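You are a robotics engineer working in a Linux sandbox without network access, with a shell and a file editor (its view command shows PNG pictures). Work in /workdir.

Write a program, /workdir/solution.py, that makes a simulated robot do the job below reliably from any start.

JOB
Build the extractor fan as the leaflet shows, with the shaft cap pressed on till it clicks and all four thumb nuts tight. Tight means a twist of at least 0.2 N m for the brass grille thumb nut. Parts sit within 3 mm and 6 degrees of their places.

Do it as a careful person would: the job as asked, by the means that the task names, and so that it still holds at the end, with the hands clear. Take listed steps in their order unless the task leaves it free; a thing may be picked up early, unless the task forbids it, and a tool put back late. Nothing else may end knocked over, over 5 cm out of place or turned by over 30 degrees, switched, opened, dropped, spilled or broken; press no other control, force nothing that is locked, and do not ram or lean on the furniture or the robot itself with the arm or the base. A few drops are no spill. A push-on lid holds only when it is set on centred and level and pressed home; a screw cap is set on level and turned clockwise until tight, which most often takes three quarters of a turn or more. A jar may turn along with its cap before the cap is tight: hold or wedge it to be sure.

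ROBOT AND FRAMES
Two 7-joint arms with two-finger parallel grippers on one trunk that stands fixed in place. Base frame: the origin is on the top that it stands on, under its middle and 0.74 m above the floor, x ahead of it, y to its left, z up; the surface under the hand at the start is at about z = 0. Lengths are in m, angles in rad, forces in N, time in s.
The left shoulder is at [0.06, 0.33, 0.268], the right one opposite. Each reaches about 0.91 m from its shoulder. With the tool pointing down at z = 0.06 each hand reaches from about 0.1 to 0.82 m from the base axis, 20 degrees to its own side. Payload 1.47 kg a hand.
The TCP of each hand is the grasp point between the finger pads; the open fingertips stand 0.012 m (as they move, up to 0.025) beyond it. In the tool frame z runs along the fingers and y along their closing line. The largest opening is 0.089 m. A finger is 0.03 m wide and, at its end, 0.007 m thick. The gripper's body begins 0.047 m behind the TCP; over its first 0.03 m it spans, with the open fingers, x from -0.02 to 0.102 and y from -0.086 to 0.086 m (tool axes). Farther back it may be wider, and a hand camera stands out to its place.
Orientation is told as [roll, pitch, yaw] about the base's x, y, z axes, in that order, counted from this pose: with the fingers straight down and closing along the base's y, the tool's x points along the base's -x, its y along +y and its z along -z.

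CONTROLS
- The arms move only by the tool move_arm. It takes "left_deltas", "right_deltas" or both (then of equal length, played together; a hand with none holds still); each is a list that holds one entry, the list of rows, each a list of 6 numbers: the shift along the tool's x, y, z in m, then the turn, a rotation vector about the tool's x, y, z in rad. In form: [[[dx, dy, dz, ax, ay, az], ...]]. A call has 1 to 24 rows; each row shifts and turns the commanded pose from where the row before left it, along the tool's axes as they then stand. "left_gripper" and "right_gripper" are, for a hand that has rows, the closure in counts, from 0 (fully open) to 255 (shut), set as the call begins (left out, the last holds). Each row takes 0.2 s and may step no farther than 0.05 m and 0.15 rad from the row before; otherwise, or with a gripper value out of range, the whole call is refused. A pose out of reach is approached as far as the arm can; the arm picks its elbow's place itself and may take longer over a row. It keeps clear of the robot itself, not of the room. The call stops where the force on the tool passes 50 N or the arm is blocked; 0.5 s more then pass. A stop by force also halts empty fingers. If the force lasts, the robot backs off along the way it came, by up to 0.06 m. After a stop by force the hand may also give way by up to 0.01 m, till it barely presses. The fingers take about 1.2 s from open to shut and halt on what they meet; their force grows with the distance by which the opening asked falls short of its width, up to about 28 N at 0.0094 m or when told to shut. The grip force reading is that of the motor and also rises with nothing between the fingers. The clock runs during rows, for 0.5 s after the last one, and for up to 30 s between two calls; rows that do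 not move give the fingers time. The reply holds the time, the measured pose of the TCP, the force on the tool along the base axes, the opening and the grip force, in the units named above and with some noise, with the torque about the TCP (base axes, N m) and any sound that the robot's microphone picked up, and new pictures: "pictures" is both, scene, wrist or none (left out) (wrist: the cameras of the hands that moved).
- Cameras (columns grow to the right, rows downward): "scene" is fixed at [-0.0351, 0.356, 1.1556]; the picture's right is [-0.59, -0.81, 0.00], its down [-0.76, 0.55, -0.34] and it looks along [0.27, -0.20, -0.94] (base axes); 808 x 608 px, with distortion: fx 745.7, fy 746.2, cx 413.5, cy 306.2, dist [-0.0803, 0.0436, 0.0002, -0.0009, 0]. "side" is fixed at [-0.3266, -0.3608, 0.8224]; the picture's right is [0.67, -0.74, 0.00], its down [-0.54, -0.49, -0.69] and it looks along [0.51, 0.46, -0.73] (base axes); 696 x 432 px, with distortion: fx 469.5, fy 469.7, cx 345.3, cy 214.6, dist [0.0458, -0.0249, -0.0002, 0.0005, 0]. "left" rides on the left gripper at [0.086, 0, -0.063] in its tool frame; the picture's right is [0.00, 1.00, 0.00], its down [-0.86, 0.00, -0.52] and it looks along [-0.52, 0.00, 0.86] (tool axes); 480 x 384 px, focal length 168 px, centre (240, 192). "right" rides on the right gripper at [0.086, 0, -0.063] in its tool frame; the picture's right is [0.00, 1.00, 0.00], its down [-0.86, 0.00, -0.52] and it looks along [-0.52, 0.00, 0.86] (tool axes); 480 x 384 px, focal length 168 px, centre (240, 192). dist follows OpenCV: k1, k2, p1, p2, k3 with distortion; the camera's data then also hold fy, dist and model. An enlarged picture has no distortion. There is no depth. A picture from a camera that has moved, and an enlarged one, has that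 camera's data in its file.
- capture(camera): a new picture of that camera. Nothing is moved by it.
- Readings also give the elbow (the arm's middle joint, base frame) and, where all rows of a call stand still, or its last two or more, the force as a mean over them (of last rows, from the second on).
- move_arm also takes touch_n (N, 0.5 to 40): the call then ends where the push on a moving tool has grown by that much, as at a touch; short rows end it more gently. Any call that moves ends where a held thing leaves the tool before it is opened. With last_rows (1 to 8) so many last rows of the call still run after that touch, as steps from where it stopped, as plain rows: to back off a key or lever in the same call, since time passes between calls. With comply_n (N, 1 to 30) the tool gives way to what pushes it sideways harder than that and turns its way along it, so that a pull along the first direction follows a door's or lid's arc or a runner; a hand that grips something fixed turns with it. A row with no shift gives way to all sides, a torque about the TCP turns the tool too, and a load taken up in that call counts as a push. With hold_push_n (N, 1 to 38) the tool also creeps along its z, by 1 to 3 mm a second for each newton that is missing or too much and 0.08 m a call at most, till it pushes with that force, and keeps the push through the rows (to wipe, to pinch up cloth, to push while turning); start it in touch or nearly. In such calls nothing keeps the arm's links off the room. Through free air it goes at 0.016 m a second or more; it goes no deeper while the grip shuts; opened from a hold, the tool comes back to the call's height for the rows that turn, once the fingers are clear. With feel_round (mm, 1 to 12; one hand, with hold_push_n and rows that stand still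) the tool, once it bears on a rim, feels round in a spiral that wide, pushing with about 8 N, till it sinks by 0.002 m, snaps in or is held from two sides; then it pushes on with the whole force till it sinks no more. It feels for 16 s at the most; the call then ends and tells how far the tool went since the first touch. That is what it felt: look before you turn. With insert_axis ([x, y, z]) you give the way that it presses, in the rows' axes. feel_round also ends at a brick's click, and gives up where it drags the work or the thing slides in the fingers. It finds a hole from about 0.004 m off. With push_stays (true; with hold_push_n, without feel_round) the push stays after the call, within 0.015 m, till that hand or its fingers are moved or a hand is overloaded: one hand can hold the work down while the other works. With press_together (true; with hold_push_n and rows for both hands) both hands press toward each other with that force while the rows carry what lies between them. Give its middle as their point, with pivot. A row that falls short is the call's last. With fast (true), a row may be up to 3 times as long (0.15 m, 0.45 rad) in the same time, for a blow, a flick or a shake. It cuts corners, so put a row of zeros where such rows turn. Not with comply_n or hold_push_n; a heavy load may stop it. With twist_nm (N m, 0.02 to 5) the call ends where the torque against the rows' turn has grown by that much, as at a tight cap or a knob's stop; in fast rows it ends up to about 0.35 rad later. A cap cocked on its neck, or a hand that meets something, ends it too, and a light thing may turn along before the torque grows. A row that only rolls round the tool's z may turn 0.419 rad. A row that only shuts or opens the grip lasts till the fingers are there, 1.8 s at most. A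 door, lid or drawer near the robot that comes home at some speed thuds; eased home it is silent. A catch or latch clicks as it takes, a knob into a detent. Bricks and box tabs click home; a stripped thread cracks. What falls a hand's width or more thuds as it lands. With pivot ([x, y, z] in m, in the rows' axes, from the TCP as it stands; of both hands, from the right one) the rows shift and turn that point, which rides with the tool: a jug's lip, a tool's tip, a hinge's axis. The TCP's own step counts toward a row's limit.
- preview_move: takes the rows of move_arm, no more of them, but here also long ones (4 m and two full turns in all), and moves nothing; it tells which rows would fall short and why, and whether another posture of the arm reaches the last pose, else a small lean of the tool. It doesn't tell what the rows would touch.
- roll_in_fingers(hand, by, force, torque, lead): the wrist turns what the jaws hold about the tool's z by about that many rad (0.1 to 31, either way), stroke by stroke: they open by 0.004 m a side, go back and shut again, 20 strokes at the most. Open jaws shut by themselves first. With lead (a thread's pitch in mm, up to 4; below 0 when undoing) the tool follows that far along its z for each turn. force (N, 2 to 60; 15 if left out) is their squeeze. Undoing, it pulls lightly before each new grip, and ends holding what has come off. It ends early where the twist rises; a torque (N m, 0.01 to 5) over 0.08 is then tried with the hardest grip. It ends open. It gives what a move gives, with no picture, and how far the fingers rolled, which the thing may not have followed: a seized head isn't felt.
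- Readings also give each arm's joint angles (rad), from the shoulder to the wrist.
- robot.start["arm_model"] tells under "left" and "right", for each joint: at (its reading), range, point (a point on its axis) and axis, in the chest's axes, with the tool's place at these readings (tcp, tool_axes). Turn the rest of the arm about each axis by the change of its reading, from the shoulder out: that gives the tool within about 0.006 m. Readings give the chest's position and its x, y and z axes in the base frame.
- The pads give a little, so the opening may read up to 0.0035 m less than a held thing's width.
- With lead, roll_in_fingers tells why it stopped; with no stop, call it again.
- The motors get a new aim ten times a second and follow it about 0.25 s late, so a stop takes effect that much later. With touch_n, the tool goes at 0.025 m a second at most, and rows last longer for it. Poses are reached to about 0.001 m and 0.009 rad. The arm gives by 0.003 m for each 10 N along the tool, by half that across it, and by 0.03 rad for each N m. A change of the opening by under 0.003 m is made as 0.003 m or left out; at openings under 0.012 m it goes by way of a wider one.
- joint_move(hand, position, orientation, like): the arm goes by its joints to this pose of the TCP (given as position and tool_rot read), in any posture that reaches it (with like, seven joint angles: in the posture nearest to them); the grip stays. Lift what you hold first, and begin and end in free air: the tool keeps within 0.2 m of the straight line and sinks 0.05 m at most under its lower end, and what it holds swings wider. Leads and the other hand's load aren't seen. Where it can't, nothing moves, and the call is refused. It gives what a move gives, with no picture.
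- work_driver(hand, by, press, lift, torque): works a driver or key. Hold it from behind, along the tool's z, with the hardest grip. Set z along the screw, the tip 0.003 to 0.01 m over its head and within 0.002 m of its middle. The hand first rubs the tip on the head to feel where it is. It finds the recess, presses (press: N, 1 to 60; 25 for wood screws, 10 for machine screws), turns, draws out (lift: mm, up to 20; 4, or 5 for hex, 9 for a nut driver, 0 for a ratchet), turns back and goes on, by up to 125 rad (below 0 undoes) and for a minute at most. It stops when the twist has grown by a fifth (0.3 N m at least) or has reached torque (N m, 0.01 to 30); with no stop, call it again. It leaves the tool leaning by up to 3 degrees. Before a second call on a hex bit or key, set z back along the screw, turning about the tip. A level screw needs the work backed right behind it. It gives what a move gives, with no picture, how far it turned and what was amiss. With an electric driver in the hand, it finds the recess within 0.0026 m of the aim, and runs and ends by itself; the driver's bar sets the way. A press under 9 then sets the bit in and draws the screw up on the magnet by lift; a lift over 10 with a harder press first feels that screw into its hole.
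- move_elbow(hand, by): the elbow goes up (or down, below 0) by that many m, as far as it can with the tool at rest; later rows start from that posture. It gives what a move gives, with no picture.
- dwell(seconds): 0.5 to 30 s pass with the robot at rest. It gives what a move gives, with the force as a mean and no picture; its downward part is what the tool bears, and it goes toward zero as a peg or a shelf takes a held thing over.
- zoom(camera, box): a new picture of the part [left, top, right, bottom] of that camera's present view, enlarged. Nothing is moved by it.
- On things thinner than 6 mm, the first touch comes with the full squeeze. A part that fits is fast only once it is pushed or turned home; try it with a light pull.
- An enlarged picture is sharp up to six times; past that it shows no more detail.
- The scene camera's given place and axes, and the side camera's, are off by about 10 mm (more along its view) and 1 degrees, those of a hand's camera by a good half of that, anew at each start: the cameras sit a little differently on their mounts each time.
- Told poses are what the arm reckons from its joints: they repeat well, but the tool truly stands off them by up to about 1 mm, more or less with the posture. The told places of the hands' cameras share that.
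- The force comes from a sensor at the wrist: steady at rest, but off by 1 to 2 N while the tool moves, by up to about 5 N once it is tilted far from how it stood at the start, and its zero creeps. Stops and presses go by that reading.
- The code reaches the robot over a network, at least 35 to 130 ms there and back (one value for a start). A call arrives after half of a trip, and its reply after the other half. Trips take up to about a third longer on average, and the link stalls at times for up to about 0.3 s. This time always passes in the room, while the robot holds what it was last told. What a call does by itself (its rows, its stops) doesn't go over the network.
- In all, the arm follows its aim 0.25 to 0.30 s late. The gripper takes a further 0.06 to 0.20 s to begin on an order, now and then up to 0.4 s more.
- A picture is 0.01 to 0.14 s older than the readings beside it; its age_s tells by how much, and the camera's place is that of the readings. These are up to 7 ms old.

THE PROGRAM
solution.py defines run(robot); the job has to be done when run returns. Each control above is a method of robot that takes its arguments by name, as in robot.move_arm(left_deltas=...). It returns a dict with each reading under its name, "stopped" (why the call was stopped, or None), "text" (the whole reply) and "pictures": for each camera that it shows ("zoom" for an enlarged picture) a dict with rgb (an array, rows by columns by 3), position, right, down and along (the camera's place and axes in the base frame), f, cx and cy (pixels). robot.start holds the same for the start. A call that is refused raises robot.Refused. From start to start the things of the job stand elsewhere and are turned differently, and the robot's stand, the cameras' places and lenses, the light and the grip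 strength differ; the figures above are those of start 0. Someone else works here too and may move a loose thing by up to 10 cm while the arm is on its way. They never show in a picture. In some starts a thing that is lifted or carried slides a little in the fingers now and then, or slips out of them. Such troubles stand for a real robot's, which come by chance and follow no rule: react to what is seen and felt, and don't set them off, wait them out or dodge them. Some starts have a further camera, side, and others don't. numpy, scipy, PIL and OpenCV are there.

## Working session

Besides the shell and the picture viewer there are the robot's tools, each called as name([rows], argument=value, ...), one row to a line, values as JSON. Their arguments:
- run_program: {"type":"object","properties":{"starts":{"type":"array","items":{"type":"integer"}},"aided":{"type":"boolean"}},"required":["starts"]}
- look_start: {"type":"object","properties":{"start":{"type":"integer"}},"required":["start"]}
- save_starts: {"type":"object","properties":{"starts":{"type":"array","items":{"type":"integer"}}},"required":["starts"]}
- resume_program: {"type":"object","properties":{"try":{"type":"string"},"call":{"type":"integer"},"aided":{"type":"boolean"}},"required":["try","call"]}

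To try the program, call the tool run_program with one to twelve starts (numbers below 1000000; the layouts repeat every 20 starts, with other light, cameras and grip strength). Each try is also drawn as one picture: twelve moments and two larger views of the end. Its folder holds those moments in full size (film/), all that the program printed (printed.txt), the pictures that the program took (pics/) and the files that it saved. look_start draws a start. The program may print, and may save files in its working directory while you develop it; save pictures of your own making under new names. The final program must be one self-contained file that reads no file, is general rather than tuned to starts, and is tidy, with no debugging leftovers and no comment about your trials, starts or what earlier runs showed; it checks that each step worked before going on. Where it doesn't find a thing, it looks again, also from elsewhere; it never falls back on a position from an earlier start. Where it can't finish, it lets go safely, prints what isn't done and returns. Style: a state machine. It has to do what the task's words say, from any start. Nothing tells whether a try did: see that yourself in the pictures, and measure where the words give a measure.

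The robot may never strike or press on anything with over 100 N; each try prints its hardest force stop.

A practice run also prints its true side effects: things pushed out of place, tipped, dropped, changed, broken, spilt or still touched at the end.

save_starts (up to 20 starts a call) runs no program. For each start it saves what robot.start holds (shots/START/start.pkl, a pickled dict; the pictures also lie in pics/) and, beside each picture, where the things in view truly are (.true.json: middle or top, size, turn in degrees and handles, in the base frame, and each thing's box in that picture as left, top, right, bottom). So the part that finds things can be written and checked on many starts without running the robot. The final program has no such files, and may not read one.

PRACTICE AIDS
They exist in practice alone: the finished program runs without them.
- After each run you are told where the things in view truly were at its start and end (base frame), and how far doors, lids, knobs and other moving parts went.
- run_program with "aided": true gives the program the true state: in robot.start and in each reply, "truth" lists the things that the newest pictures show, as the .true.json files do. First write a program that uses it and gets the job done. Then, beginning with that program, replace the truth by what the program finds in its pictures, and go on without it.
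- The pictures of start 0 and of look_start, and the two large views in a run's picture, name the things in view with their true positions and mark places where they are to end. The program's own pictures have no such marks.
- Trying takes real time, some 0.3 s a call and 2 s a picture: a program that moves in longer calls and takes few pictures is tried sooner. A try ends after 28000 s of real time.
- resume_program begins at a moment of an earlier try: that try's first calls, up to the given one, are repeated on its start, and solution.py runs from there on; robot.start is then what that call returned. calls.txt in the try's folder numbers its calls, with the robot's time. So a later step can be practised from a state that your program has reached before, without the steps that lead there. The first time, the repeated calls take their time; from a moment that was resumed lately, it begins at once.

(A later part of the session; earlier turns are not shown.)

```bash
cd /workdir && cat src/48_plan.py
```

```text
# ---------------------------------------------------------------- planning how to handle a part

Plan = namedtuple("Plan", "arm tools run opening")      # tool poses in a row, and their postures
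Pick = namedtuple("Pick", Plan._fields + ("thing", "load", "direct"))   # direct: fit it as taken

CARRY = STUD_TIP + 0.03             # the height above the frame at which parts are carried
CLEAR = MAT_TOP + CARRY + 0.035     # a height of the TCP from which the arm is free to travel
HOVER = 0.1             # the distances from a grip at which the hand stops to look
NEAR = 0.025
STRAIGHT = 0.31         # the greatest pitch of a grip in which a part is fitted
SHIFTS = (0, 0.006, -0.006, 0.011, -0.011)      # of a part across the pads
DRAG = 0.05
ROLL_STEP = 0.25
NUT_OPENING = 0.034
UPRIGHT, ON_SIDE, ANYHOW = 0, 4, 8      # the costs of the ways to put a part down


def best_first(trials, patience=6000):
    """Follows up the cheapest of some (cost, trial) pairs, and yields the plans that come of it.

    A trial is a generator: it yields the further costs that it meets, and returns a plan or None.
    """
    heap = [(cost, i, trial) for i, (cost, trial) in enumerate(trials)]
    heapq.heapify(heap)
    while heap and patience:
        patience -= 1
        cost, i, trial = heapq.heappop(heap)
        try:
            heapq.heappush(heap, (cost + next(trial), i, trial))
        except StopIteration as end:
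            if end.value:
                yield end.value


def hand_gap(tools, opening, obstacles, needed):
    """The room that a hand has at some poses; the search ends once it is less than needed."""
    least = 0.01
    for tool in tools:
        for thing, other in itertools.product(hand_at(tool, opening), obstacles):
            least = min(least, thing.gap(other, 0.01))
            if least < needed:
                return least
    return least


def path_of(tools):
    """Poses along straight moves through some poses, the lowest first."""
    return sorted((a.towards(b, share) for a, b in zip(tools, tools[1:])
                   for share in np.linspace(0, 1, 2 + int(norm(a.p - b.p) / 0.025))),
                  key=lambda tool: tool.p[2])


def backed(tool, distance):
    return tool.shifted(-distance * tool.axis)


def grasps(thing):
    """The ways to point the fingers at a part: (the part, either end up; tool axes; pitch)."""
    kind = thing.kind
    ends = [thing]
    if kind.either_end and thing.pose.tilt > 0.8:
        ends.append(thing.at(thing.pose.turned(np.pi * thing.pose.R[:, 0], thing.middle)))
    for part in ends:
        slope = (Z if part.pose.tilt > 0.03 else X) @ part.pose.R
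        yaws = np.pi / 2 + around(kind.sides) if kind.sides else np.arctan2(*slope[1::-1]) + around(24)
        for yaw, pitch in itertools.product(yaws, wrap(around(42))):
            axes = part.pose.R @ pointing_down(yaw, pitch)
            if axes[2, 2] < -0.25 and axes[2, 0] > -0.65 and abs(axes[2, 1]) < 0.5:
                yield part, axes, pitch


def rests(load):
    """The ways to put a held part down: (cost, the tool's pose counted from the spot)."""
    kind, axis = load.kind, TOOL_DOWN @ load.pose.axis
    level = -np.arctan2(axis[0], axis[2])
    ways = [(UPRIGHT + 4 * abs(lean), level + lean) for lean in (0, 0.15, -0.15, 0.3, -0.3)
            if abs(lean) <= kind.settles]
    if np.pi / 2 in kind.leans:
        ways += [(ON_SIDE + 4 * abs(lean), level + lean + side) for lean in (0, 0.15, -0.15)
                 for side in (np.pi / 2, -np.pi / 2)]
    for cost, pitch in ways + [(ANYHOW, 0)]:
        tool = Pose(R=pointing_down(0, pitch))
        *hand, part = hand_at(tool, kind.width, load)
        drop = max(0, part.foot + 0.0015 - min(thing.foot for thing in hand))
        if drop < 0.007 or cost == ANYHOW:
            yield cost + 300 * drop, tool.shifted(Z * (drop - part.foot) - flat(part.middle))


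class Planner(Scout):
    """A cell that works out how to pick, put down, fit and turn the parts."""

    def __init__(self, robot):
        super().__init__(robot)
        self.failed = []        # the tool poses of grips that did not work

    def effort(self, arm, tool):
        """The cost of taking an arm's tool to a pose."""
        own, other = (norm(flat(tool.p - a.shoulder)) for a in (arm, self.other(arm)))
        return (0.2 * (arm is not self.active) + 0.5 * norm(tool.p - arm.tool.p)
                + 0.08 * norm(tool.R - arm.tool.R)
                + 4 * max(0, abs(own - 0.4) - 0.15) + 5 * max(0, 0.28 - other)
                + np.interp(arm.crowding(tool), (0, 0.003, 0.1), (0, 5, 25))
                + 2 * likeness(tool, arm.refusals + self.failed))

    def fit_fingers(self, arm, tools, kind, but=None):
        """The opening with which a hand can pass through some poses, and its cost; or None.

        At the lowest of them the fingers open or shut on a part.
        """
        floor, lowest = self.bench.floor, min(tools, key=lambda tool: tool.p[2])
        if hand_gap([lowest], kind.width, floor, 0.0011) < 0.0011:
            return None
        near = [thing for thing in self.obstacles(arm, but) + [arm.stand]
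                if thing not in floor and thing.room(lowest.p[None], 0, 0.4) < 0.4]
        for spare in (0.012, 0.006):
            opening = kind.width + spare
            gap = hand_gap(path_of(tools), opening, near, 0.002)
            if gap >= 0.002 and hand_gap([lowest], opening, floor, 0.0011) >= 0.0011:
                return opening, 150 * (0.01 - gap) + 100 * (0.012 - spare)
        return None

    def share_hidden(self, thing, tool):
        """How much of a part other things hide from a hand's camera, on its way in to a pose."""
        points = thing.points[::1 + len(thing.points) // 30]
        others = [other for other in self.bench.fan() + self.bench.loose if other is not thing]
        return max(np.any([other.hides((backed(tool, d) @ CAMERA).p, points) for other in others], 0).mean()
                   for d in (HOVER, NEAR))

    def workable(self, arm, tools, but=None):
        """The postures for some straight moves, if the other arm can make way for them."""
        run = self.reach(arm, tools, self.obstacles(arm, but))
        return run if run and self.can_make_way(arm, run) else None

    def try_carrying(self, arm, tools, load, but):
        """The trial of straight moves that end where a held part is let go."""
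        others = [thing for thing in self.bench.loose if thing is not but]
        fingers = self.fit_fingers(arm, tools, load.kind, but)
        if not fingers or least_gap([load.at(t @ load.pose) for t in path_of(tools)], others) < 0.001:
            return None
        opening, cost = fingers
        yield cost
        run = self.workable(arm, tools, but)
        return run and Plan(arm, tools, run, opening)

    def picks(self, things, aside=False):
        """The ways to take one of some loose parts, to fit it or just to put it aside."""
        def trials():
            for thing in things:
                kind, shift = thing.kind, self.bench.way_out(thing)
                lift = Z * max(MAT_TOP + CARRY - thing.foot, 0.03)
                ways_up[thing] = [lift] if shift is None else [shift, flat(shift) + lift]
                depths = dict.fromkeys((kind.pinch - kind.tips, 0.0035, 0.001))
                for (part, axes, pitch), arm in itertools.product(grasps(thing), self.arms):
                    pinch = part.pose.out(Z * kind.pinch)
                    direct = abs(pitch) < STRAIGHT and not aside
                    cost = (self.effort(arm, backed(Pose(pinch, axes), 0.02)) + 1.5 * (1 + axes[2, 2])
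                            + min(3 * abs(pitch), 3) + 3 * (not direct))
                    settled = []
                    for (i, depth), along in itertools.product(enumerate(depths), SHIFTS):
                        offset = (along, 0, depth - fingertip(kind.width))
                        yield (cost + 100 * abs(along) + 0.7 * i,
                               trial(arm, thing, part, pinch, axes, offset, direct, settled))

        def trial(arm, thing, part, pinch, axes, offset, direct, settled):
            if settled:
                return None
            tool = Pose(pinch + axes @ offset, axes)
            load = part.at(tool.inv() @ part.pose)
            tools = [backed(tool, HOVER), tool, *map(tool.shifted, ways_up[thing])]
            fingers = self.fit_fingers(arm, tools, thing.kind, thing)
            if not fingers or hand_gap([tool], fingers[0], [thing], 0.0015) < 0.0015:
                return None
            rest = min(cost for cost, _ in rests(load))
            yield fingers[1] + (0 if direct else rest) + 5 * self.share_hidden(thing, tool)
            run = not settled and self.workable(arm, tools, thing)
            if not run:
                settled.append(tool)
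                return None
            if direct and not any(self.fittings(arm, load, thing)):
                direct = False
                yield 3 + rest
            if direct or rest < ANYHOW and any(self.set_downs(arm, load, thing)):
                settled.append(tool)
                return Pick(arm, tools, run, fingers[0], thing, load, direct)
            return None

        ways_up = {}
        return best_first(trials(), 15000)

    def ways_clear(self, thing):
        """The shifts along the bench that give a loose part more room: (cost, shift)."""
        floor, arm = self.bench.floor, self.active
        others = self.obstacles(arm, thing) + [arm.stand]
        if thing.foot > MAT_TOP + 0.008 or thing.kind is SLEEVE and thing.pose.tilt < 1:
            return
        for shift in DRAG * np.array([heading(a) for a in around(16)]):
            path = [thing.at(thing.pose.shifted(shift * share + Z * 0.002))
                    for share in np.linspace(0.15, 1, 6)]
            end = path[-1]
            if least_gap(path, others) > -0.001 and self.bench.on_top(end.points).all():
                room = least_gap([end], [other for other in others if other not in floor], 0.04)
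                yield (100 * (0.04 - room + end.gap(floor[0]))
                       + 50 * arm.crowding(Pose(end.middle, TOOL_DOWN))), shift

    def drags(self, things):
        """The ways to draw one of some parts to more room, under the shut fingertips."""
        def trials():
            leans = [0 * Z] + [lean * heading(a) for lean in (0.15, 0.3, 0.5) for a in around(8)]
            for thing in things:
                ways = list(self.ways_clear(thing))
                top = flat(thing.middle) + Z * thing.points[:, 2].max()
                for lean, yaw, arm in itertools.product(leans if ways else (), around(8), self.arms):
                    axes = turn(lean) @ pointing_down(yaw)
                    cost = self.effort(arm, Pose(top, axes)) + 6 * norm(lean)
                    for x, y in itertools.product((0, 0.011, -0.011), (0, 0.005, -0.005)):
                        start = Pose(top - axes @ (x, y, fingertip(0)), axes)
                        yield cost + 60 * abs(x) + 150 * abs(y), trial(arm, thing, start, ways)

        def trial(arm, thing, start, ways):
            others = self.obstacles(arm, thing) + [arm.stand]
            if hand_gap(path_of([backed(start, HOVER), start]), 0, others, 0.001) < 0.001:
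                return None
            for cost, shift in sorted(ways, key=lambda way: way[0] - 100 * way[1] @ start.axis):
                end = start.shifted(shift)
                tools = [backed(start, HOVER), start, end, backed(end, HOVER)]
                if hand_gap(path_of(tools[1:]), 0, others, 0.001) >= 0.001:
                    yield cost + 3 * self.share_hidden(thing, start)
                    run = self.workable(arm, tools, thing)
                    return run and Pick(arm, tools, run, 0.0, thing, None, False)
            return None

        return best_first(trials())

    def set_downs(self, arm, load, but=None):
        """The ways to put a held part down on a free spot of the mat."""
        bench, radius = self.bench, load.shape.radius
        low, high = MAT.ends[:, :2] + vec(1, -1)[:, None] * (radius + 0.01)
        spots = bench.origin.out([(x, y, MAT_TOP) for x in np.arange(low[0], high[0], 0.04)
                                  for y in np.arange(low[1], high[1], 0.04)])
        others = [thing for thing in self.obstacles(arm, but) + [arm.stand] if thing not in bench.floor]
        ways = sorted(rests(load), key=lambda way: way[0])[:4]

        def trials():
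            for spot in spots:
                room = min(thing.room(spot[None] + Z * 0.01, radius, 0.07) for thing in others)
                awkward = 3 * abs(norm(flat(spot - arm.shoulder)) - 0.4)
                for (cost, rest), yaw in itertools.product(ways if room > 0.005 else (), around(12)):
                    tool = upright(spot, yaw) @ rest
                    yield (cost + awkward + 30 * (0.07 - room) + self.effort(arm, tool),
                           self.try_carrying(arm, [tool.shifted(Z * 0.12), tool], load, but))

        return best_first(trials(), 300)

    def over_seat(self, load, spin, height):
        """The tool's pose that holds a part over its seat, at a height above the frame."""
        place = upright(flat(self.bench.seat(load.kind)) + Z * height, spin)
        return self.bench.frame @ place @ load.pose.inv()

    def fittings(self, arm, load, but=None):
        """The ways to bring a held part to its seat: from a look-out, over it, and down."""
        kind = load.kind

        def trials():
            for spin in around(kind.sides or 12):
                high, low = (self.over_seat(load, spin, z) for z in (CARRY, kind.seat + kind.short))
                tools = [high.shifted(-0.05 * flat(high.R[:, 0])), high, low]
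                yield max(self.effort(arm, tool) for tool in tools[:2]), self.try_carrying(arm, tools, load, but)

        return best_first(trials())

    def sweep(self, arm, posture, way, nut):
        """The postures through which a hand on a nut is free to roll one way about its z."""
        tool, obstacles, run = arm.tool_at(posture), self.obstacles(arm, nut), []
        while len(run) * ROLL_STEP < 5.9:
            tool = tool @ Pose(R=turn(Z * way * ROLL_STEP))
            posture = arm.follow(posture, tool)
            if (not arm.allows(posture, 0.22) or arm.link_room(posture, obstacles) < 0
                    or arm.crowding(tool) > 0 or any(are_alike(tool, no) for no in arm.refusals)
                    or hand_gap([tool], NUT_OPENING, obstacles + [arm.stand], 0.002) < 0.002):
                break
            run.append(posture)
        return run

    def descents(self, thing, point, opening):
        """The ways to bring the fingertips straight down to a point at a part on the fan."""
        def trial(arm, tool):
            tools = [Pose(flat(tool.p) + Z * CLEAR, tool.R), tool]
            run = self.workable(arm, tools, thing)
            if not run or hand_gap(tools[:1], opening, self.obstacles(arm, thing), 0.008) < 0.008:
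                return None
            if thing.kind is NUT:
                stroke = self.sweep(arm, run[-1], 1, thing) + self.sweep(arm, run[-1], -1, thing)
                yield max(0, 5.2 - len(stroke) * ROLL_STEP) / 2
                run = len(stroke) > 3 and self.can_make_way(arm, stroke) and run + stroke
            return run and Plan(arm, tools, run, opening)

        tools = [Pose(point + Z * fingertip(opening), pointing_down(yaw)) for yaw in around(12)]
        return best_first((self.effort(arm, tool), trial(arm, tool))
                          for arm in self.arms for tool in tools)

    def set_out(self, plans, there=lambda plan: False):
        """Takes an arm to the start of the first plan that it can get to; gives that plan."""
        for plan in itertools.islice(plans, 24):
            arm = plan.arm
            if likeness(plan.tools[0], arm.refusals) > 3:
                continue
            if not arm.load and abs(arm.opening - plan.opening) > 0.002:
                arm.grip(plan.opening)
            if there(plan) or self.go(arm, plan.run, plan.tools[0]):
                return plan
        return None
```

```bash
cd /workdir && cat src/50_job.py
```

```text
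# ---------------------------------------------------------------- the job

State = enum.Enum("State", "SET_UP NEXT_PART FIND DRAG APPROACH GRIP SET_DOWN FIT CHECK PRESS "
                           "SCREW RECOVER WITHDRAW DONE")

PRESS_FORCE = 41
TWIST_STEP = 0.08
STEPS_PER_PART = 90
SETBACKS_PER_PART = 7


def is_tight(torques):
    """Whether a nut has twice borne well over 0.2 N m; less will do if the grip gives no more."""
    enough = np.interp(len(torques), (20, 50), (0.29, 0.24))
    return torques[-1] > enough and sum(torque > enough - 0.02 for torque in torques) > 1


class Job(Planner):
    """The state machine. Each state is a method of that name, which gives the next state."""

    def __init__(self, robot):
        super().__init__(robot)
        self.kind = None            # the kind of part whose turn it is
        self.arm = self.arms[0]     # the arm that works on it
        self.pick = None            # how it, or a part in its way, is to be taken
        self.placed = None          # the part, once it is on the fan
        self.fastened = False       # whether it is pressed home or tight
        self.to_turn = 0.0          # how far a nut is still expected to run freely
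        self.last_seen = None
        self.steps = self.setbacks = 0

    def run(self):
        state = State.SET_UP
        while state is not State.DONE:
            self.steps += 1
            if self.steps > STEPS_PER_PART:
                state = State.WITHDRAW
            try:
                state = getattr(self, state.name.lower())()
            except (Setback, self.robot.Refused) as trouble:
                print(f"{state.name}: {trouble}")
                self.setbacks += 1
                if state is State.WITHDRAW:
                    state = State.DONE
                else:
                    state = State.RECOVER if self.setbacks <= SETBACKS_PER_PART else State.WITHDRAW
        left = [f"{kind.name} x{self.bench.unfitted(kind)}" for kind in LEAFLET_ORDER
                if self.bench.unfitted(kind)]
        print("Not fitted: " + ", ".join(left) if left else "The fan is built.")

    # ---- states

    def set_up(self):
        bench = self.bench
        self.locate_frame()
        for arm in self.arms:
            self.calibrate(arm)
        self.last_seen = bench.frame.p
        self.search(lambda: all(map(bench.all_found, LEAFLET_ORDER)), self.last_seen)
        bench.fixtures += [Thing(PEG, sleeve.pose) for sleeve in bench.lying(SLEEVE)
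                           if sleeve.pose.tilt < 0.1]
        return State.NEXT_PART

    def next_part(self):
        self.kind = next(filter(self.bench.unfitted, LEAFLET_ORDER), None)
        self.placed, self.fastened, self.failed = None, False, []
        for arm in self.arms:
            arm.refusals.clear()
        self.steps = self.setbacks = 0
        return State.FIND if self.kind else State.WITHDRAW

    def find(self):
        bench, kind = self.bench, self.kind
        self.search(lambda: bench.all_found(kind), self.last_seen, kind if self.setbacks else None, 3)
        if not self.search(lambda: bench.lying(kind), self.last_seen, kind, 30):
            bench.phantoms.clear()
            raise Setback(f"no {kind.name} is to be seen")
        parts = bench.lying(kind)
        for part in parts:
            if self.miss(part) is not None:
                return self.judge(part)
        self.arm, self.pick = self.active, None
        for plans in (self.drags(parts if len(self.failed) > 3 else []), self.picks(parts),
                      self.drags(parts), self.picks(bench.neighbours(parts), aside=True)):
            self.pick = self.set_out(plans)
            if self.pick:
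                self.arm, self.last_seen = self.pick.arm, self.pick.thing.middle
                return State.APPROACH if self.pick.load else State.DRAG
        for part in parts:
            bench.forget(part)
        raise Setback(f"there is no way to take the {kind.name}")

    def drag(self):
        arm, (_, start, end, _), _, _, thing, _, _ = self.pick
        seen = self.refit(arm, thing)
        self.failed.append(start)
        if seen and norm(seen.middle - thing.middle) < 0.004:
            tool = start.shifted(seen.middle - thing.middle)
            arm.move(backed(tool, NEAR), touch_n=5)
            if arm.touch(tool.shifted(Z * 0.004)) == 0:
                arm.touch(tool.shifted(-Z * 0.005), 3)
            arm.wipe(end.p - start.p)
            arm.move(backed(arm.tool, HOVER))
            self.failed.clear()
            self.bench.forget(seen)
            self.scan(arm)
        return State.FIND

    def approach(self):
        def there(plan):
            return (plan.arm is arm and norm(plan.tools[0].p - here.p) < 0.025
                    and here.turn_to(plan.tools[0]) < 0.35)

        arm, thing = self.pick.arm, self.pick.thing
        self.arm, self.last_seen, here = arm, thing.middle, arm.tool
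        self.scan(arm)
        thing, planned = self.refit(arm, thing), self.pick.tools[1]
        self.pick = thing and self.set_out(self.picks([thing], thing.kind is not self.kind), there)
        if self.pick and there(self.pick):
            return State.GRIP
        self.failed.append(planned)
        return State.APPROACH if self.pick and len(self.failed) < 4 else State.FIND

    def grip(self):
        arm, (hover, planned, *way_up), _, _, thing, load, direct = self.pick
        kind = thing.kind
        self.failed.append(planned)
        arm.move(hover)
        arm.move(backed(planned, NEAR), touch_n=5)
        fit = fit_edges([self.close_up(arm, thing)], thing,
                        leeway((0.0015, 0.0015, 0.0005), (0.015, 0.015, 0.03)), 0.002)
        if fit.score < kind.score - 0.12:
            arm.move(hover)
            return State.APPROACH
        tool = fit.thing.pose @ thing.pose.inv() @ planned
        if arm.touch(tool) > 0.0025:
            raise Setback(f"the fingers met something on their way to the {kind.name}")
        if arm.stopped:
            arm.nudge(Z * 0.001)
        arm.grip(0)
        if not -0.004 - kind.gives < arm.opening - kind.width < 0.004:
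            if sum(norm(pose.p - planned.p) < 0.015 for pose in self.failed) > 1:
                self.bench.phantoms.append(thing)
                self.bench.forget(thing)
            raise Setback(f"the fingers did not close on the {kind.name}")
        self.bench.forget(thing)
        arm.load = load.at(load.pose.shifted(arm.tool.into(tool.p) * (1, 0, 1)))
        for pose in way_up[:-1]:
            arm.move(tool.shifted(pose.p - planned.p))
        arm.rise(way_up[-1].p[2])
        self.look_in_hand()
        self.failed.clear()
        return State.FIT if direct else State.SET_DOWN

    def set_down(self):
        arm = self.arm
        plan = self.set_out(self.set_downs(arm, arm.load))
        if not plan:
            raise Setback(f"there is no way to put the {arm.load.kind.name} down")
        down = plan.tools[1]
        arm.move(down.shifted(Z * 0.03))
        arm.touch(down, 3)
        part = arm.held
        self.let_go(plan.opening)
        self.bench.note(part)
        self.last_seen = part.middle
        return State.FIND

    def fit(self):
        arm, kind = self.arm, self.kind
        plan = self.set_out(self.fittings(arm, arm.load))
        if not plan:
            return State.SET_DOWN
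        self.look_in_hand()
        survey = self.survey(arm)
        self.locate_fan([survey])
        snaps = arm.snaps
        for attempt in range(3):
            if not self.well_held():
                raise Setback(f"the {kind.name} has slid in the fingers")
            arm.move(self.aim(CARRY if attempt == 0 else kind.entry + 0.015))
            if attempt == 0 and kind.entry + 0.03 < CARRY:
                arm.move(self.aim(kind.entry + 0.015))
            self.locate_fan([survey, self.look_in_hand()])
            for above in (0.008, 0.004, 0.001):
                arm.touch(self.aim(kind.entry + above))
            if self.insert(attempt > 0):
                self.placed, self.fastened = arm.held, arm.snaps > snaps
                self.to_turn = 2 * np.pi * NUT.short / LEAD
                self.let_go(plan.opening)
                return State.CHECK
            arm.move(arm.tool.shifted(Z * (kind.entry + 0.015 - self.height())))
        raise Setback(f"the {kind.name} does not go on")

    def check(self):
        bench, kind = self.bench, self.kind
        spin = (bench.frame.inv() @ self.placed.pose).yaw
        heights = [0] if self.fastened or kind is GROMMET else np.arange(0, kind.short + 0.005, 0.006)
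        arm, used = self.active, []
        for _ in range(3):
            guesses = [kind.at(bench.frame @ upright(bench.seat(kind) + Z * z, spin)) for z in heights]
            guesses += [self.placed] * (kind in PRESS_FITS and not self.fastened)
            point = guesses[-1].middle
            if used or norm(flat(arm.tool.p - point)) > 0.05:
                arm = self.visit(point, 0.13, used)
            if not arm:
                break
            used.append(arm.tool)
            part = self.see_on_fan(arm, guesses)
            if part:
                return self.judge(part)
        if self.fastened:
            return self.judge(kind.at(bench.frame @ upright(bench.seat(kind), spin)))
        self.placed, self.last_seen = None, bench.frame.p
        raise Setback(f"the {kind.name} is not in its place")

    def press(self):
        part, kind = self.placed, self.kind
        height = part.shape.points[:, 2].max()
        plan = self.come_over(part.pose.p + Z * height, 0.011 if kind is IMPELLER else 0.0)
        arm, top, snaps = self.arm, plan.tools[1], plan.arm.snaps
        home = self.bench.frame.p[2] + kind.seat + height + fingertip(plan.opening)
        arm.move(top.shifted(Z * 0.012))
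        arm.touch(Pose(flat(top.p) + Z * (home - 0.002), top.R), 3)
        reached = arm.push(home - 0.004, PRESS_FORCE, home + 0.0015 if kind is IMPELLER else 0)
        self.fastened = arm.snaps > snaps or abs(reached - home) < 0.002
        arm.rise(CLEAR)
        arm.grip(0.04)
        return State.CHECK

    def screw(self):
        nut = self.placed
        level = self.bench.frame.p[2] + NUT.seat + 0.0055
        plan = self.come_over(flat(nut.pose.p) + Z * level, NUT_OPENING)
        arm, place = self.arm, plan.tools[1].p
        if arm.touch(plan.tools[1]) > 0.002:
            raise Setback("the fingers met something on their way to the nut")
        idle, torques = [arm.torque[2]], []
        while not self.fastened and len(idle) < 40 and self.to_turn > -25 and len(torques) < 70:
            back = len(self.sweep(arm, arm.posture, -1, nut)) * ROLL_STEP
            arm.roll(-max(back - 0.2 * (len(idle) % 3), 0), NUT_OPENING, place)
            if arm.stopped and LOST not in arm.stopped:
                raise Setback(f"the {arm.hand} hand was stopped: {arm.stopped}")
            idle.append(arm.torque[2])
            ahead = len(self.sweep(arm, arm.posture, 1, nut)) * ROLL_STEP
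            ahead -= self.run_down(ahead, place)
            for _ in range(min(int(ahead / TWIST_STEP), 16) if arm.stopped else 0):
                torques.append(arm.twist(TWIST_STEP) - np.mean(idle[-4:]))
                self.fastened = is_tight(torques)
                if self.fastened or len(torques) > 5 and max(np.abs(torques[-6:])) < 0.07:
                    break
        self.let_go(NUT_OPENING)
        if not self.fastened:
            raise Setback("the nut does not get tight")
        return State.CHECK

    def recover(self):
        arm = self.arm = self.arm if self.arm.load else self.active
        lost, self.last_seen = LOST in arm.stopped, arm.tool.p
        if arm.load and self.is_pressed_on(arm.held):
            self.placed = arm.held
        elif arm.load:
            seen = self.sees_load(arm)
            if not seen:
                arm.grip(0)
            if arm.opening > 0.005:
                arm.rise(max(CLEAR, arm.tool.p[2] + MAT_TOP + CARRY - arm.held.foot))
                go_on = seen and lost and self.pick and self.pick.direct
                return State.FIT if go_on else State.SET_DOWN
        self.let_go(min(max(arm.opening + 0.008, 0.03), FULL_OPENING))
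        if not self.kind:
            return State.SET_UP
        return State.CHECK if self.placed else State.FIND

    def withdraw(self):
        arm = self.arm
        if arm.load:
            try:
                self.set_down()
            except (Setback, self.robot.Refused):
                arm.touch(arm.tool.shifted(-Z * arm.held.foot), 3)
                self.let_go(arm.opening + 0.012)
        for arm in (self.active, self.other(self.active)):
            arm.rise(CLEAR + 0.03)
            if least_gap(arm.bulk(), self.bench.fan(), 0.15) < 0.15:
                self.park(arm, self.bench.fan())
        return State.DONE

    # ---- steps that the states share

    def come_over(self, point, opening):
        """Brings a hand over the placed part, ready to lower its fingertips to a point."""
        plan = self.set_out(self.descents(self.placed, point, opening))
        if not plan:
            raise Setback(f"there is no way to get at the {self.kind.name}")
        self.arm = plan.arm
        return plan

    def let_go(self, opening):
        self.arm.grip(opening)
        self.arm.load = None
        self.arm.rise(CLEAR)

    def sees_load(self, arm):
        """Updates how a part sits in the fingers; gives the view, or None if it does not show."""
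        view = self.close_up(arm, arm.held)
        held = fit_held(view, arm.held, arm.tool, arm.opening)
        if held:
            arm.load = held.at(arm.tool.inv() @ held.pose)
            view.covers.append(held)
        return held and view

    def look_in_hand(self):
        view = self.sees_load(self.arm)
        if not view:
            raise Setback(f"the {self.arm.load.kind.name} does not show between the fingers")
        return view

    def well_held(self):
        """Whether the held part still sits straight and deep enough in the fingers to be fitted."""
        load, kind = self.arm.load, self.kind
        x, _, z = load.pose.out(Z * kind.pinch)
        return (angle(load.pose.axis, -Z) < STRAIGHT + 0.15 and abs(x) < 0.015
                and -0.003 < fingertip(kind.width) - z < kind.pinch + 0.003)

    def aim(self, height):
        """The tool's pose, near its present one, that holds the part upright over its seat."""
        held, sides = self.bench.frame.inv() @ self.arm.held.pose, self.kind.sides
        spin = held.turned(tipping(held.axis, Z)).yaw
        if sides:
            spin -= wrap(spin, 2 * np.pi / sides)
        return self.over_seat(self.arm.load, spin, height)

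    def height(self):
        """The held part's height above the frame."""
        return self.bench.frame.into(self.arm.held.pose.p)[2]

    def insert(self, by_feel):
        """Lowers the held part to where it is let go; tells whether it has gone on."""
        def is_on():
            self.look_in_hand()
            return self.height() < kind.entry - 0.003

        kind = self.kind
        end = kind.seat + kind.short - 0.001
        self.lower(max(kind.entry - 0.008, end))
        if by_feel and self.height() > kind.entry - 0.003:
            self.arm.feel()
        if not is_on():
            return False
        if kind in PRESS_FITS and self.arm.held.pose.tilt > 0.05:
            self.arm.touch(self.aim(self.height()), 15)
        if self.height() > end + 0.004:
            self.lower(end)
        return True

    def lower(self, height):
        """Lowers the held part to a height above the frame, pushing on where it catches."""
        arm = self.arm
        floor = arm.tool.p[2] + height - self.height()
        for _ in range(4):
            if arm.touch(Pose(flat(arm.tool.p) + Z * floor, arm.tool.R)) < 0.002:
                break
            touched = arm.tool.p[2]
            reached = arm.push(max(floor, touched - 0.008), 17 if self.kind in PRESS_FITS else 10)
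            if reached > touched - 0.007:
                break

    def run_down(self, stroke, place):
        """Grips the nut and turns it by a stroke, or till it resists; gives the angle turned."""
        arm, turned = self.arm, 0.0
        arm.stopped = ""
        for step, most in ((0.41, self.to_turn - 4), (0.15, 3.3)):
            by = min(stroke - turned, most)
            if by > 0.1 and not arm.stopped:
                sunk = (turned + by) * LEAD / (2 * np.pi)
                turned += arm.roll(by, 0.0, place - Z * sunk, step, twist_nm=0.1)
                if abs(arm.opening - NUT.width) > 0.004:
                    raise Setback("the fingers did not close on the nut")
        self.to_turn -= turned
        return turned

    def miss(self, part):
        """How far above its seat a part is, if it is otherwise in place; else None."""
        kind, pose = part.kind, self.bench.frame.inv() @ part.pose
        off = pose.p - self.bench.seat(kind)
        spin = wrap(pose.yaw, 2 * np.pi / kind.sides) if kind.sides else 0
        highest = kind.entry - kind.seat if kind in (*PRESS_FITS, NUT) else 0.003
        fits = norm(off[:2]) < 0.003 and max(pose.tilt, abs(spin)) < 0.1 and -0.004 < off[2] < highest
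        return off[2] if fits or self.is_pressed_on(part) else None

    def is_pressed_on(self, part):
        """Whether a part has begun to grip the shaft, so that a pull would lift the whole fan."""
        if part.kind is not self.kind or part.kind not in PRESS_FITS:
            return False
        pose, seat = self.bench.frame.inv() @ part.pose, self.bench.seat(part.kind)
        return (norm(flat(pose.p - seat)) < 0.005 and pose.tilt < 0.4
                and seat[2] - 0.004 < pose.p[2] < SHAFT_TIP - 0.002)

    def judge(self, part):
        """Decides what a part on the fan still needs, and books it if it needs nothing."""
        bench, kind, high = self.bench, part.kind, self.miss(part)
        bench.note(part)
        if high is None:
            self.placed, self.fastened = None, False
            print(f"CHECK: the {kind.name} sits askew")
            return State.FIND
        self.placed = part
        if kind in (*PRESS_FITS, NUT) and (not self.fastened or high > 0.003):
            self.fastened = False
            return State.SCREW if kind is NUT else State.PRESS
        bench.book(part)
        return State.NEXT_PART


def run(robot):
    Job(robot).run()
```

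```bash
cd /workdir && cat /tmp/t2.py; echo ------; cat /tmp/oor.py; echo -----; cat dev/hook.py; echo -----; cat dev/drive.py; echo ----; cat dev/st.sh dev/lg.sh dev/mk.sh
```

```text
exec(open('/workdir/dev/lib.py').read())
exec(open('/workdir/dev/fake.py').read())
def job_from(run,n,k=-1):
    st=[r for r in records(run,'state')][k]
    J=Job(FakeRobot(n)); b=J.bench; b.lay_out(st[2]); b.frame=st[2]; b.loose=st[3]; b.fitted=st[4]; b.fixtures+=st[5]
    return J
if __name__=='__main__':
  for run,n,kind,pose in (('021_start62',2,NUT,None),('021_start72',12,GROMMET,None),('021_start68',8,GROMMET,None)):
    J=job_from(run,n); b=J.bench
    t=[r[3].thing for r in records(run,'recognise') if r[3] and r[2][1] is kind and r[3].thing.foot<0.02][-1] if n!=8 else b.lying(kind)[0]
    b.loose=[x for x in b.loose if x.kind is not kind]+[t]
    print(run,b.frame.p,b.frame.yaw,t.pose.p,t.pose.axis,'rel',b.frame.into(t.middle),'way_out',b.way_out(t))
    t0=time.time(); p=next(J.picks([t]),None); print(time.time()-t0,p and (p.arm.hand,p.tools[1].p,p.tools[1].axis))
------
exec(open('/workdir/dev/lib.py').read())
import re
exec(open('/workdir/dev/fake.py').read())
pat=re.compile(r'#(\d+) [\d.]+ (mo|jo) ([lr]) (\[.*?\]) (\[.*?\]) F .*? w ([\d.]+) q (\[.*?\])?(.*)')
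rows=[]
for run in sorted(glob.glob('/workdir/runs/0[12][0-9]_start*/log.txt')):
    if int(run.split('/')[3][:3])<19: continue
    n=int(run.split('start')[1].split('/')[0])%20
    rb=FakeRobot(n); A={'l':Arm(rb,'left'),'r':Arm(rb,'right')}
    seen=set()
    for l in open(run):
        m=pat.search(l)
        if not m: continue
        a=A[m[3]]; o=A['r' if m[3]=='l' else 'l']
        tool=Pose(eval(m[4]),Rotation.from_euler('xyz',eval(m[5])).as_matrix()@TOOL_DOWN)
        q=np.array(eval(m[7])) if m[7] else a.posture
        if not m[7] and a.tool.turn_to(tool)>2: 
            pass
        q2=a.steer(q,tool)
        if q2 is None: continue
        a.posture,a.tool,a.opening=q2,tool,float(m[6])
        bad='body' if "robot's body" in l else 'other' if 'other arm' in l else ''
        key=(m[3],tuple((tool.p/0.01).round()),round(tool.yaw*5),bad)
        if key in seen: continue
        seen.add(key)
        if min(norm(flat(tool.p-x.shoulder)) for x in A.values())>0.26 and not bad: continue
        g,c=hand_at(tool,a.opening); ob=o.bulk()[0]
        balls=a.balls(q2); outer=a.link>=5
        E=0.2
        own=a.bulk()[0]; inner=a.link<=3
        r=dict(run=run.split('/')[3],call=m[1],bad=bad,h=m[3],p=tool.p,yaw=eval(m[5]),q=q2,qo=o.posture.copy(),w=a.opening,
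          d=[g.gap(a.stand,E),c.gap(a.stand,E),a.stand.room(balls[outer],a.radii[outer],E),g.room(balls[inner],a.radii[inner],E),c.room(balls[inner],a.radii[inner],E),
             g.gap(o.stand,E),c.gap(o.stand,E),o.stand.room(balls,a.radii,E),g.room(o.balls(o.posture),o.radii,E),c.room(o.balls(o.posture),o.radii,E),ob.room(balls,a.radii,E)])
        rows.append(r)
pickle.dump(rows,open('/tmp/oor.pkl','wb'))
print('own: g-stand c-stand links-stand g-inner c-inner | other: g-st c-st l-st g-arm c-arm l-arm')
for r in rows:
    if r['bad']: print(r['run'],r['call'],r['bad'],r['h'],r['p'].round(3),np.round(r['yaw'],1),(np.array(r['d'])*1000).round().astype(int))
ok=np.array([r['d'] for r in rows if not r['bad']]); print(len(ok)); print((np.sort(ok,0)[:8]*1000).round().astype(int))
-----
# ---- dev hook: records calls of chosen functions for offline replay, and logs to a file
import pickle, time, sys, io, traceback
np.set_printoptions(precision=4,suppress=True,linewidth=200)
_G=globals(); _T0=time.time(); _LOG=open('log.txt','w'); _REC=open('rec.pkl','wb')
def L(*a): _LOG.write(' '.join(map(str,(f'{time.time()-_T0:5.0f}',*a)))+'\n'); _LOG.flush()
class _P(pickle.Pickler):
    def persistent_id(s,o):
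        if isinstance(o,(Shape,Kind)):
            for k,v in _G.items():
                if v is o: return ('g',k)
                if isinstance(v,Kind) and v.shape is o: return ('s',k)
        if isinstance(o,View):
            d={k:v for k,v in o.__dict__.items() if k not in('rgb','tone')}
            d['gains']=(cv2.GaussianBlur(o.rgb.astype('f4'),(0,0),0.8).sum((0,1))/o.tone.sum((0,1)))**-1
            return ('v',cv2.imencode('.jpg',o.rgb,[cv2.IMWRITE_JPEG_QUALITY,97,cv2.IMWRITE_JPEG_SAMPLING_FACTOR,cv2.IMWRITE_JPEG_SAMPLING_FACTOR_444])[1],d)
        if isinstance(o,tuple) and hasattr(o,'_fields'): return ('n',type(o).__name__,tuple(o))
        if isinstance(o,(Shape,Thing,Pose,Cylinder,Box,Dome,Mouth,Balls,Squashed)):
            return ('o',type(o).__name__,{k:v for k,v in o.__dict__.items() if not(k=='points' and isinstance(o,Thing))})
def rec(*o): _P(_REC).dump(o); _REC.flush()
def short(o):
    if isinstance(o,Thing): return f'{o.kind.name if o.kind else "thing"}{o.pose.p.round(4)} t{o.pose.tilt:.2f} y{o.pose.yaw:.2f}'
    if isinstance(o,Fit): return f'{short(o.thing)} s{o.score:.2f}'
    if isinstance(o,Kind): return o.name
    if isinstance(o,Arm): return o.hand
    if isinstance(o,Pose): return f'P{o.p.round(4)}'
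    if isinstance(o,View): return 'v'
    if isinstance(o,(list,tuple)) and len(o)<5: return '('+', '.join(map(short,o))+')'
    if isinstance(o,(float,np.floating)): return f'{o:.4f}'
    return str(o)[:60].replace('\n',' ')
def spy(owner,name,keep=False):
    f=_G[name] if owner is None else getattr(owner,name)
    def g(*a,**k):
        r=f(*a,**k); b=a if owner is None or owner is Arm else a[1:]
        L(' ',name,*map(short,b),'->',short(r))
        if keep: rec(name,b,r)
        return r
    _G.__setitem__(name,g) if owner is None else setattr(owner,name,g)
-----
spy(None,'fit_held',True)
_rc=recognise
def recognise(v,k,seed):
    r=_rc(v,k,seed); who=sys._getframe(1).f_code.co_name
    if r or who=='refit': L('  recognise',k.name,seed,short(r),vs(r.thing) if r else '')
    if r or who=='refit' or k.colour not in('black','cream'): rec('recognise',(v,k,seed),r)
    return r
for _n in ('see_on_fan','refit'): spy(Scout,_n)
for _n in ('push','touch','roll','twist'): spy(Arm,_n)
_TRUTH=[[]]; _NOW=[0]; _N=[0]
_NAMES={'flap':'flap','motor':'motor','impeller':'impeller','grille':'fan grille','grommet':'grommet','sleeve':'sleeve','cap':'cap','nut':'nut'}
def vs(t):
    T=[x for x in _TRUTH[0] if _NAMES[t.kind.name] in x['name']]
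    if not T: return 'no truth'
    x=min(T,key=lambda x:norm(t.middle-x['centre']))
    return f"err{((t.middle-x['centre'])*1000).round(1)} tilt {np.degrees(t.pose.tilt):.0f}/{x['tilt']}"
class _Robot:
    def __init__(s,r): s.r=r; s.start=r.start; s.Refused=r.Refused
    def __getattr__(s,n):
        f=getattr(s.r,n)
        def g(**k):
            _N[0]+=1
            try: r=f(**k)
            except s.Refused as e: L('    REFUSED',n,str(e)[:200],{a:b for a,b in k.items() if 'deltas' not in a}); raise
            _NOW[0]=r.get('time',_NOW[0])
            if r.get('pictures') and 'truth' in r: _TRUTH[0]=r['truth']
            if n in('move_arm','joint_move'):
                h=k.get('hand') or ('left' if 'left_deltas' in k else 'right')
                extra=[l[:170] for l in r['text'].split('\n') if not l.startswith(('left_','right_','chest','time','head','left joints allow','right joints allow'))]
                L(f'    #{_N[0]} {_NOW[0]}',n[:2],h[0],r[h+'_position'],r[h+'_tool_rot'],'F',r[h+'_wrist_force'],'T',r[h+'_torque'][2],'w',r[h+'_width'],'q',np.round(r[h+'_joint angles'],1).tolist() if n[0]=='j' else '',*extra)
            return r
        return g
_fe=fit_edges; _KEEP=[None]
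def fit_edges(views,guess,free,reach):
    r=_fe(views,guess,free,reach); who=sys._getframe(1).f_code.co_name
    if who=='<genexpr>': who=sys._getframe(2).f_code.co_name
    if who in('grip','locate_fan','see_on_fan','fit_from'):
        L('  fit',who,short(r),'moved',((r.thing.middle-guess.middle)*1000).round(1),vs(r.thing) if guess.kind else ''); rec(who,(views,guess,free,reach),r)
    return r
class Job(Job):
    def sees_load(self,arm):
        old=arm.load.pose; r=super().sees_load(arm); new=arm.load.pose
        L('  in hand',bool(r),((new.p-old.p)*1000).round(1),np.degrees(turn_of(new.R@old.R.T)).round(1),vs(arm.held)); return r
def _wrap(n):
    f=getattr(Job,n)
    def g(self):
        L(f'== {n} {self.kind and self.kind.name} t={_NOW[0]} call={_N[0]}')
        try: r=f(self)
        except Exception as e: L('!! ',repr(e)); raise
        if n in('find','approach') and self.pick and self.pick.load:
            p=self.pick; L('  pick',p.arm.hand,short(p.thing),'pitch',round(angle(p.load.pose.axis,-Z),2),'pinch',(p.load.pose.out(Z*p.thing.kind.pinch)*1000).round(1),p.direct)
        if n=='next_part': rec('state',self.bench.frame,self.bench.loose,self.bench.fitted,self.bench.fixtures[5:],[(a.mount,a.gains) for a in self.arms])
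        return r
    setattr(Job,n,g)
for _s in State:
    if _s is not State.DONE: _wrap(_s.name.lower())
_print=print
def print(*a): L('PRINT',*a); _print(f'[{_NOW[0]:.0f}]',*[str(x)[:110] for x in a])
def run(robot):
    try: Job(_Robot(robot)).run()
    except Exception: L(traceback.format_exc()); _print(traceback.format_exc()[-700:])
    _print('real',round(time.time()-_T0),'sim',_NOW[0])
----
#!/bin/bash
# st.sh RUN [FROM TO]: states in short
awk -v a=${2:-0} -v b=${3:-99999} '$1+0>=a && $1+0<=b { if ($2=="==") { if ($3=="next_part") printf "\n"; else {k=($4!=last)?$4":":""; last=$4; printf "%s%s@%s ", k, substr($3,1,4), $1} } else if ($2=="PRINT") {printf "[%s] ", substr($0,index($0,"PRINT")+6,50)} }' /workdir/runs/$1/log.txt | cut -c1-${4:-420}; echo
#!/bin/bash
# lg.sh RUN FROM TO : log lines between two real times, compacted
awk -v a=$2 -v b=$3 '$1+0>=a && $1+0<=b' /workdir/runs/$1/log.txt | sed 's/head pan, tilt: \[[^]]*\]//; s/, / /g; s/  */ /g; s/stopped in row \([0-9]*\) ([a-z]* hand): the/STOP\1/; s/ q *$//; s/\b0\.\([0-9]\)/.\1/g' | cut -c1-${4:-190}
#!/bin/bash
cd /workdir; python3 - "$@" <<'P'
import glob,sys
fs=sorted(glob.glob('src/*.py'))+sys.argv[1:]
s='\n\n'.join(open(f).read() for f in fs)
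compile(s,'solution.py','exec'); open('solution.py','w').write(s)
P
```

```bash
cd /workdir && cat dev/fake.py; dev/st.sh 022_start84 0 99999 3000; grep -n "PRINT" runs/022_start84/log.txt | cut -c1-200; cat runs/022_start84/printed.txt | head -20; ls runs/022_start84
```

```text
class FakeRobot:
    """kinematic stand-in for testing the planner"""
    class Refused(Exception): pass
    def __init__(s,n):
        s.start=start(n); s.state=dict(s.start); s.state['stopped']=None; s.moves=[]
    def joint_move(s,hand,position,orientation,like):
        s.state.update({hand+'_position':position,hand+'_tool_rot':orientation,hand+'_joint angles':like}); s.moves.append((hand,np.round(position,2))); return s.state
    def move_arm(s,**k):
        for h in ('left','right'):
            if h+'_gripper' in k: s.state[h+'_width']=0.0888*(1-k[h+'_gripper']/255)
        return s.state
None:set_@0 grommet:drag@427 [grommet lean 0.0 off False dir 0.00 tilt 0.0>1.6 a] nut:drag@630 [nut lean 0.15 off True dir 0.15 tilt 0.0>0.0 along] cap:drag@660 [drag min() iterable argument is empty] 
flap:find@668 appr@673 grip@688 fit@700 chec@753 
grommet:find@755 appr@761 grip@785 fit@797 chec@824 
find@827 appr@833 grip@857 fit@871 chec@973 
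find@975 appr@993 grip@1008 fit@1016 chec@1051 
find@1054 appr@1115 grip@1186 set_@1199 [SET_DOWN: the right arm was stopped on its way: st] reco@1207 set_@1208 [SET_DOWN: the right arm was stopped on its way: st] reco@1215 set_@1216 [SET_DOWN: the right arm was stopped on its way: st] reco@1223 set_@1224 [SET_DOWN: the right arm was stopped on its way: st] reco@1230 set_@1231 find@1247 appr@1254 grip@1270 fit@1279 chec@1371 
motor:find@1373 appr@1378 grip@1392 fit@1404 chec@1432 
impeller:find@1435 appr@1438 grip@1444 fit@1455 chec@1576 pres@1582 chec@1685 
cap:find@1686 drag@1707 find@1708 drag@1750 find@1765 appr@1769 grip@1771 fit@1779 chec@2061 [CHECK: the cap is not in its place] reco@2071 find@2072 drag@2089 find@2116 appr@2123 grip@2129 fit@2139 chec@2228 pres@2229 chec@2275 
sleeve:find@2277 appr@2280 grip@2282 fit@2294 chec@2448 
find@2449 appr@2452 grip@2455 fit@2468 chec@2587 
find@2588 appr@2590 grip@2592 fit@2606 chec@2633 [CHECK: the sleeve sits askew] find@2634 appr@2648 grip@2655 fit@2669 chec@2861 
find@2863 appr@2866 grip@2870 fit@2880 chec@3156 
grille:find@3158 appr@3161 grip@3162 fit@3176 chec@3202 
nut:find@3203 appr@3207 grip@3208 fit@3217 chec@3241 scre@3242 chec@3735 
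find@3736 appr@3742 grip@3743 fit@3757 chec@3781 scre@3782 chec@4098 
find@4099 appr@4103 grip@4104 fit@4117 chec@4138 scre@4139 chec@4496 
find@4497 appr@4505 appr@4511 grip@4514 fit@4528 chec@4552 scre@4553 chec@4928 
None:with@4929 [The fan is built.] 

57:  448 PRINT grommet lean 0.0 off False dir 0.00 tilt 0.0>1.6 along 11 all 11
72:  655 PRINT nut lean 0.15 off True dir 0.15 tilt 0.0>0.0 along 15 all 20
77:  668 PRINT drag min() iterable argument is empty
337: 1207 PRINT SET_DOWN: the right arm was stopped on its way: stopped (right hand): the arm was blocked (upper arm on something outside); the commanded pose is now the measured one
344: 1215 PRINT SET_DOWN: the right arm was stopped on its way: stopped (right hand): the arm was blocked (upper arm on something outside); the commanded pose is now the measured one
351: 1223 PRINT SET_DOWN: the right arm was stopped on its way: stopped (right hand): the arm was blocked (forearm on something outside); the commanded pose is now the measured one
358: 1230 PRINT SET_DOWN: the right arm was stopped on its way: stopped (right hand): the arm was blocked (forearm on something outside); the commanded pose is now the measured one
739: 2071 PRINT CHECK: the cap is not in its place
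1025: 2634 PRINT CHECK: the sleeve sits askew
1734: 4932 PRINT The fan is built.
[162] grommet lean 0.0 off False dir 0.00 tilt 0.0>1.6 along 11 all 11
[211] nut lean 0.15 off True dir 0.15 tilt 0.0>0.0 along 15 all 20
[215] drag min() iterable argument is empty
[433] SET_DOWN: the right arm was stopped on its way: stopped (right hand): the arm was blocked (upper arm on someth
[436] SET_DOWN: the right arm was stopped on its way: stopped (right hand): the arm was blocked (upper arm on someth
[440] SET_DOWN: the right arm was stopped on its way: stopped (right hand): the arm was blocked (forearm on somethin
[443] SET_DOWN: the right arm was stopped on its way: stopped (right hand): the arm was blocked (forearm on somethin
[779] CHECK: the cap is not in its place
[993] CHECK: the sleeve sits askew
[1673] The fan is built.
real 4932 sim 1673.0
calls.txt
film
film.png
log.txt
pics
printed.txt
rec.pkl
solution.py
```

```bash
cd /workdir && dev/lg.sh 022_start84 1054 1250 260 | grep -v "recognise\|fit_held\|in hand" | head -70; sed -n '1,3p' runs/022_start84/calls.txt | cut -c1-300
```

```text
 1054 fit fit_from thing[.3298 .0602 .0087] t0.00 y-.01 s0.85 moved [-.3 -.1 -.3] 
 1054 see_on_fan right (grommet[.2723 .1184 .0446] t0.00 y0.02) -> grommet[.2725 .1192 .0435] t0.01 y0.02
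 1054 == next_part grommet t=390.4 call=279
 1054 == find grommet t=390.4 call=279
 1115 #280 403.8 jo r [.1346 -.1346 .1271] [.0 -.073 -.775] F [-.1 .1 -.2] T .0 w .0276 q [1.9 -1.0 -.7 3.0 -.6 1.2 -.6]
 1115 pick right grommet[ .1531 -.1529 .007 ] t1.57 y0.80 pitch 1.5 pinch [-11. -0. 21.5] False
 1115 == approach grommet t=403.8 call=280
 1145 refit right grommet[ .1531 -.1529 .007 ] t1.57 y0.80 -> grommet[ .1455 -.1437 .007 ] t1.56 y0.78
 1186 pick right grommet[ .1455 -.1437 .007 ] t1.56 y0.78 pitch 1.5 pinch [-11. -0. 21.5] False
 1186 == grip grommet t=403.8 call=287
 1192 #288 420.4 mo r [.1352 -.1328 .1274] [-.004 -.084 -.782] F [.0 .3 -.3] T -.01 w .0276
 1194 #289 424.0 mo r [.1391 -.1384 .0529] [.003 -.077 -.783] F [.1 -.1 -.4] T .0 w .0276
 1194 fit grip grommet[ .1456 -.1442 .0072] t1.57 y0.79 s0.88 moved [ 0. -.5 .1] err[ .8 -.5 .2] tilt 90/90
 1195 #291 425.9 mo r [.1412 -.1386 .0274] [.005 -.077 -.783] F [-.1 .0 -.2] T .0 w .0276
 1195 touch right P[ .1409 -.1396 .0278] -> .0000
 1197 #292 427.4 mo r [.1413 -.1387 .0275] [.002 -.076 -.782] F [-.1 .1 -.2] T -.01 w .0115
 1199 #293 429.0 mo r [.1418 -.1394 .2093] [.002 -.077 -.784] F [-.1 .1 -.3] T -.01 w .0115
 1199 == set_down grommet t=429.0 call=294
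 1207 #295 433.1 jo r [.1783 -.1235 .2276] [.004 .155 -1.608] F [.0 -.2 -.3] T -.01 w .0115 q [1.7 -1.2 -.6 2.8 -.5 1.4 .0] the right upper arm leant on something up to 235 N hardest press of base trunk or arm so far: 233 N stops so far: 1 stopped (right hand)
 1207 !! Setback('the right arm was stopped on its way: stopped (right hand): the arm was blocked (upper arm on something outside); the commanded pose is now the measured one')
 1207 PRINT SET_DOWN: the right arm was stopped on its way: stopped (right hand): the arm was blocked (upper arm on something outside); the commanded pose is now the measured one
 1207 == recover grommet t=433.1 call=295
 1208 == set_down grommet t=433.1 call=296
 1215 #297 436.5 jo r [.1903 -.1136 .2286] [.001 .215 -1.834] F [.2 -.1 -.3] T .0 w .0115 q [1.7 -1.2 -.5 2.8 -.6 1.3 .2] the right upper arm leant on something up to 201 N hardest press of base trunk or arm so far: 233 N stops so far: 2 stopped (right hand): 
 1215 !! Setback('the right arm was stopped on its way: stopped (right hand): the arm was blocked (upper arm on something outside); the commanded pose is now the measured one')
 1215 PRINT SET_DOWN: the right arm was stopped on its way: stopped (right hand): the arm was blocked (upper arm on something outside); the commanded pose is now the measured one
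 1215 == recover grommet t=436.5 call=297
 1216 == set_down grommet t=436.5 call=298
 1223 #299 440.0 jo r [.2051 -.1052 .2333] [.002 .288 -2.063] F [.0 -.2 -.1] T .0 w .0115 q [1.6 -1.2 -.5 2.8 -.6 1.2 .4] the right forearm leant on something up to 62 N hardest press of base trunk or arm so far: 233 N stops so far: 3 stopped (right hand): the
 1223 !! Setback('the right arm was stopped on its way: stopped (right hand): the arm was blocked (forearm on something outside); the commanded pose is now the measured one')
 1223 PRINT SET_DOWN: the right arm was stopped on its way: stopped (right hand): the arm was blocked (forearm on something outside); the commanded pose is now the measured one
 1223 == recover grommet t=440.0 call=299
 1224 == set_down grommet t=440.0 call=300
 1230 #301 443.4 jo r [.2178 -.0971 .2352] [-.003 .351 -2.267] F [.0 -.3 .0] T .0 w .0115 q [1.6 -1.2 -.5 2.8 -.6 1.1 .6] the right forearm leant on something up to 60 N hardest press of base trunk or arm so far: 233 N stops so far: 4 stopped (right hand): the
 1230 !! Setback('the right arm was stopped on its way: stopped (right hand): the arm was blocked (forearm on something outside); the commanded pose is now the measured one')
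 1230 PRINT SET_DOWN: the right arm was stopped on its way: stopped (right hand): the arm was blocked (forearm on something outside); the commanded pose is now the measured one
 1230 == recover grommet t=443.4 call=301
 1231 == set_down grommet t=443.4 call=302
 1240 #303 447.7 jo r [.2079 -.0568 .1568] [-.005 1.168 2.091] F [.3 .5 -.6] T -.06 w .0115 q [1.5 .3 .0 2.1 -.5 1.8 2.8] hardest press of base trunk or arm so far: 233 N stops so far: 4
 1242 #304 449.0 mo r [.2073 -.0562 .0666] [-.002 1.166 2.093] F [.0 .8 -.5] T -.05 w .0115 q hardest press of base trunk or arm so far: 233 N stops so far: 4
 1244 #305 450.8 mo r [.2081 -.0579 .0371] [.002 1.166 2.095] F [-.2 .7 -.6] T -.02 w .0115 q hardest press of base trunk or arm so far: 233 N stops so far: 4
 1244 touch right P[ .2077 -.0569 .0369] 3 -> .0000
 1246 #306 452.1 mo r [.2078 -.0577 .0373] [.002 1.166 2.096] F [.0 .5 -.7] T -.02 w .0276 q hardest press of base trunk or arm so far: 233 N stops so far: 4
 1247 #307 453.8 mo r [.208 -.0569 .2164] [.002 1.164 2.096] F [-.1 .5 -.7] T -.02 w .0276 q hardest press of base trunk or arm so far: 233 N stops so far: 4
 1247 == find grommet t=453.8 call=307
1 2.1 s joint_move
2 2.2 s zoom
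3 5.0 s joint_move
```

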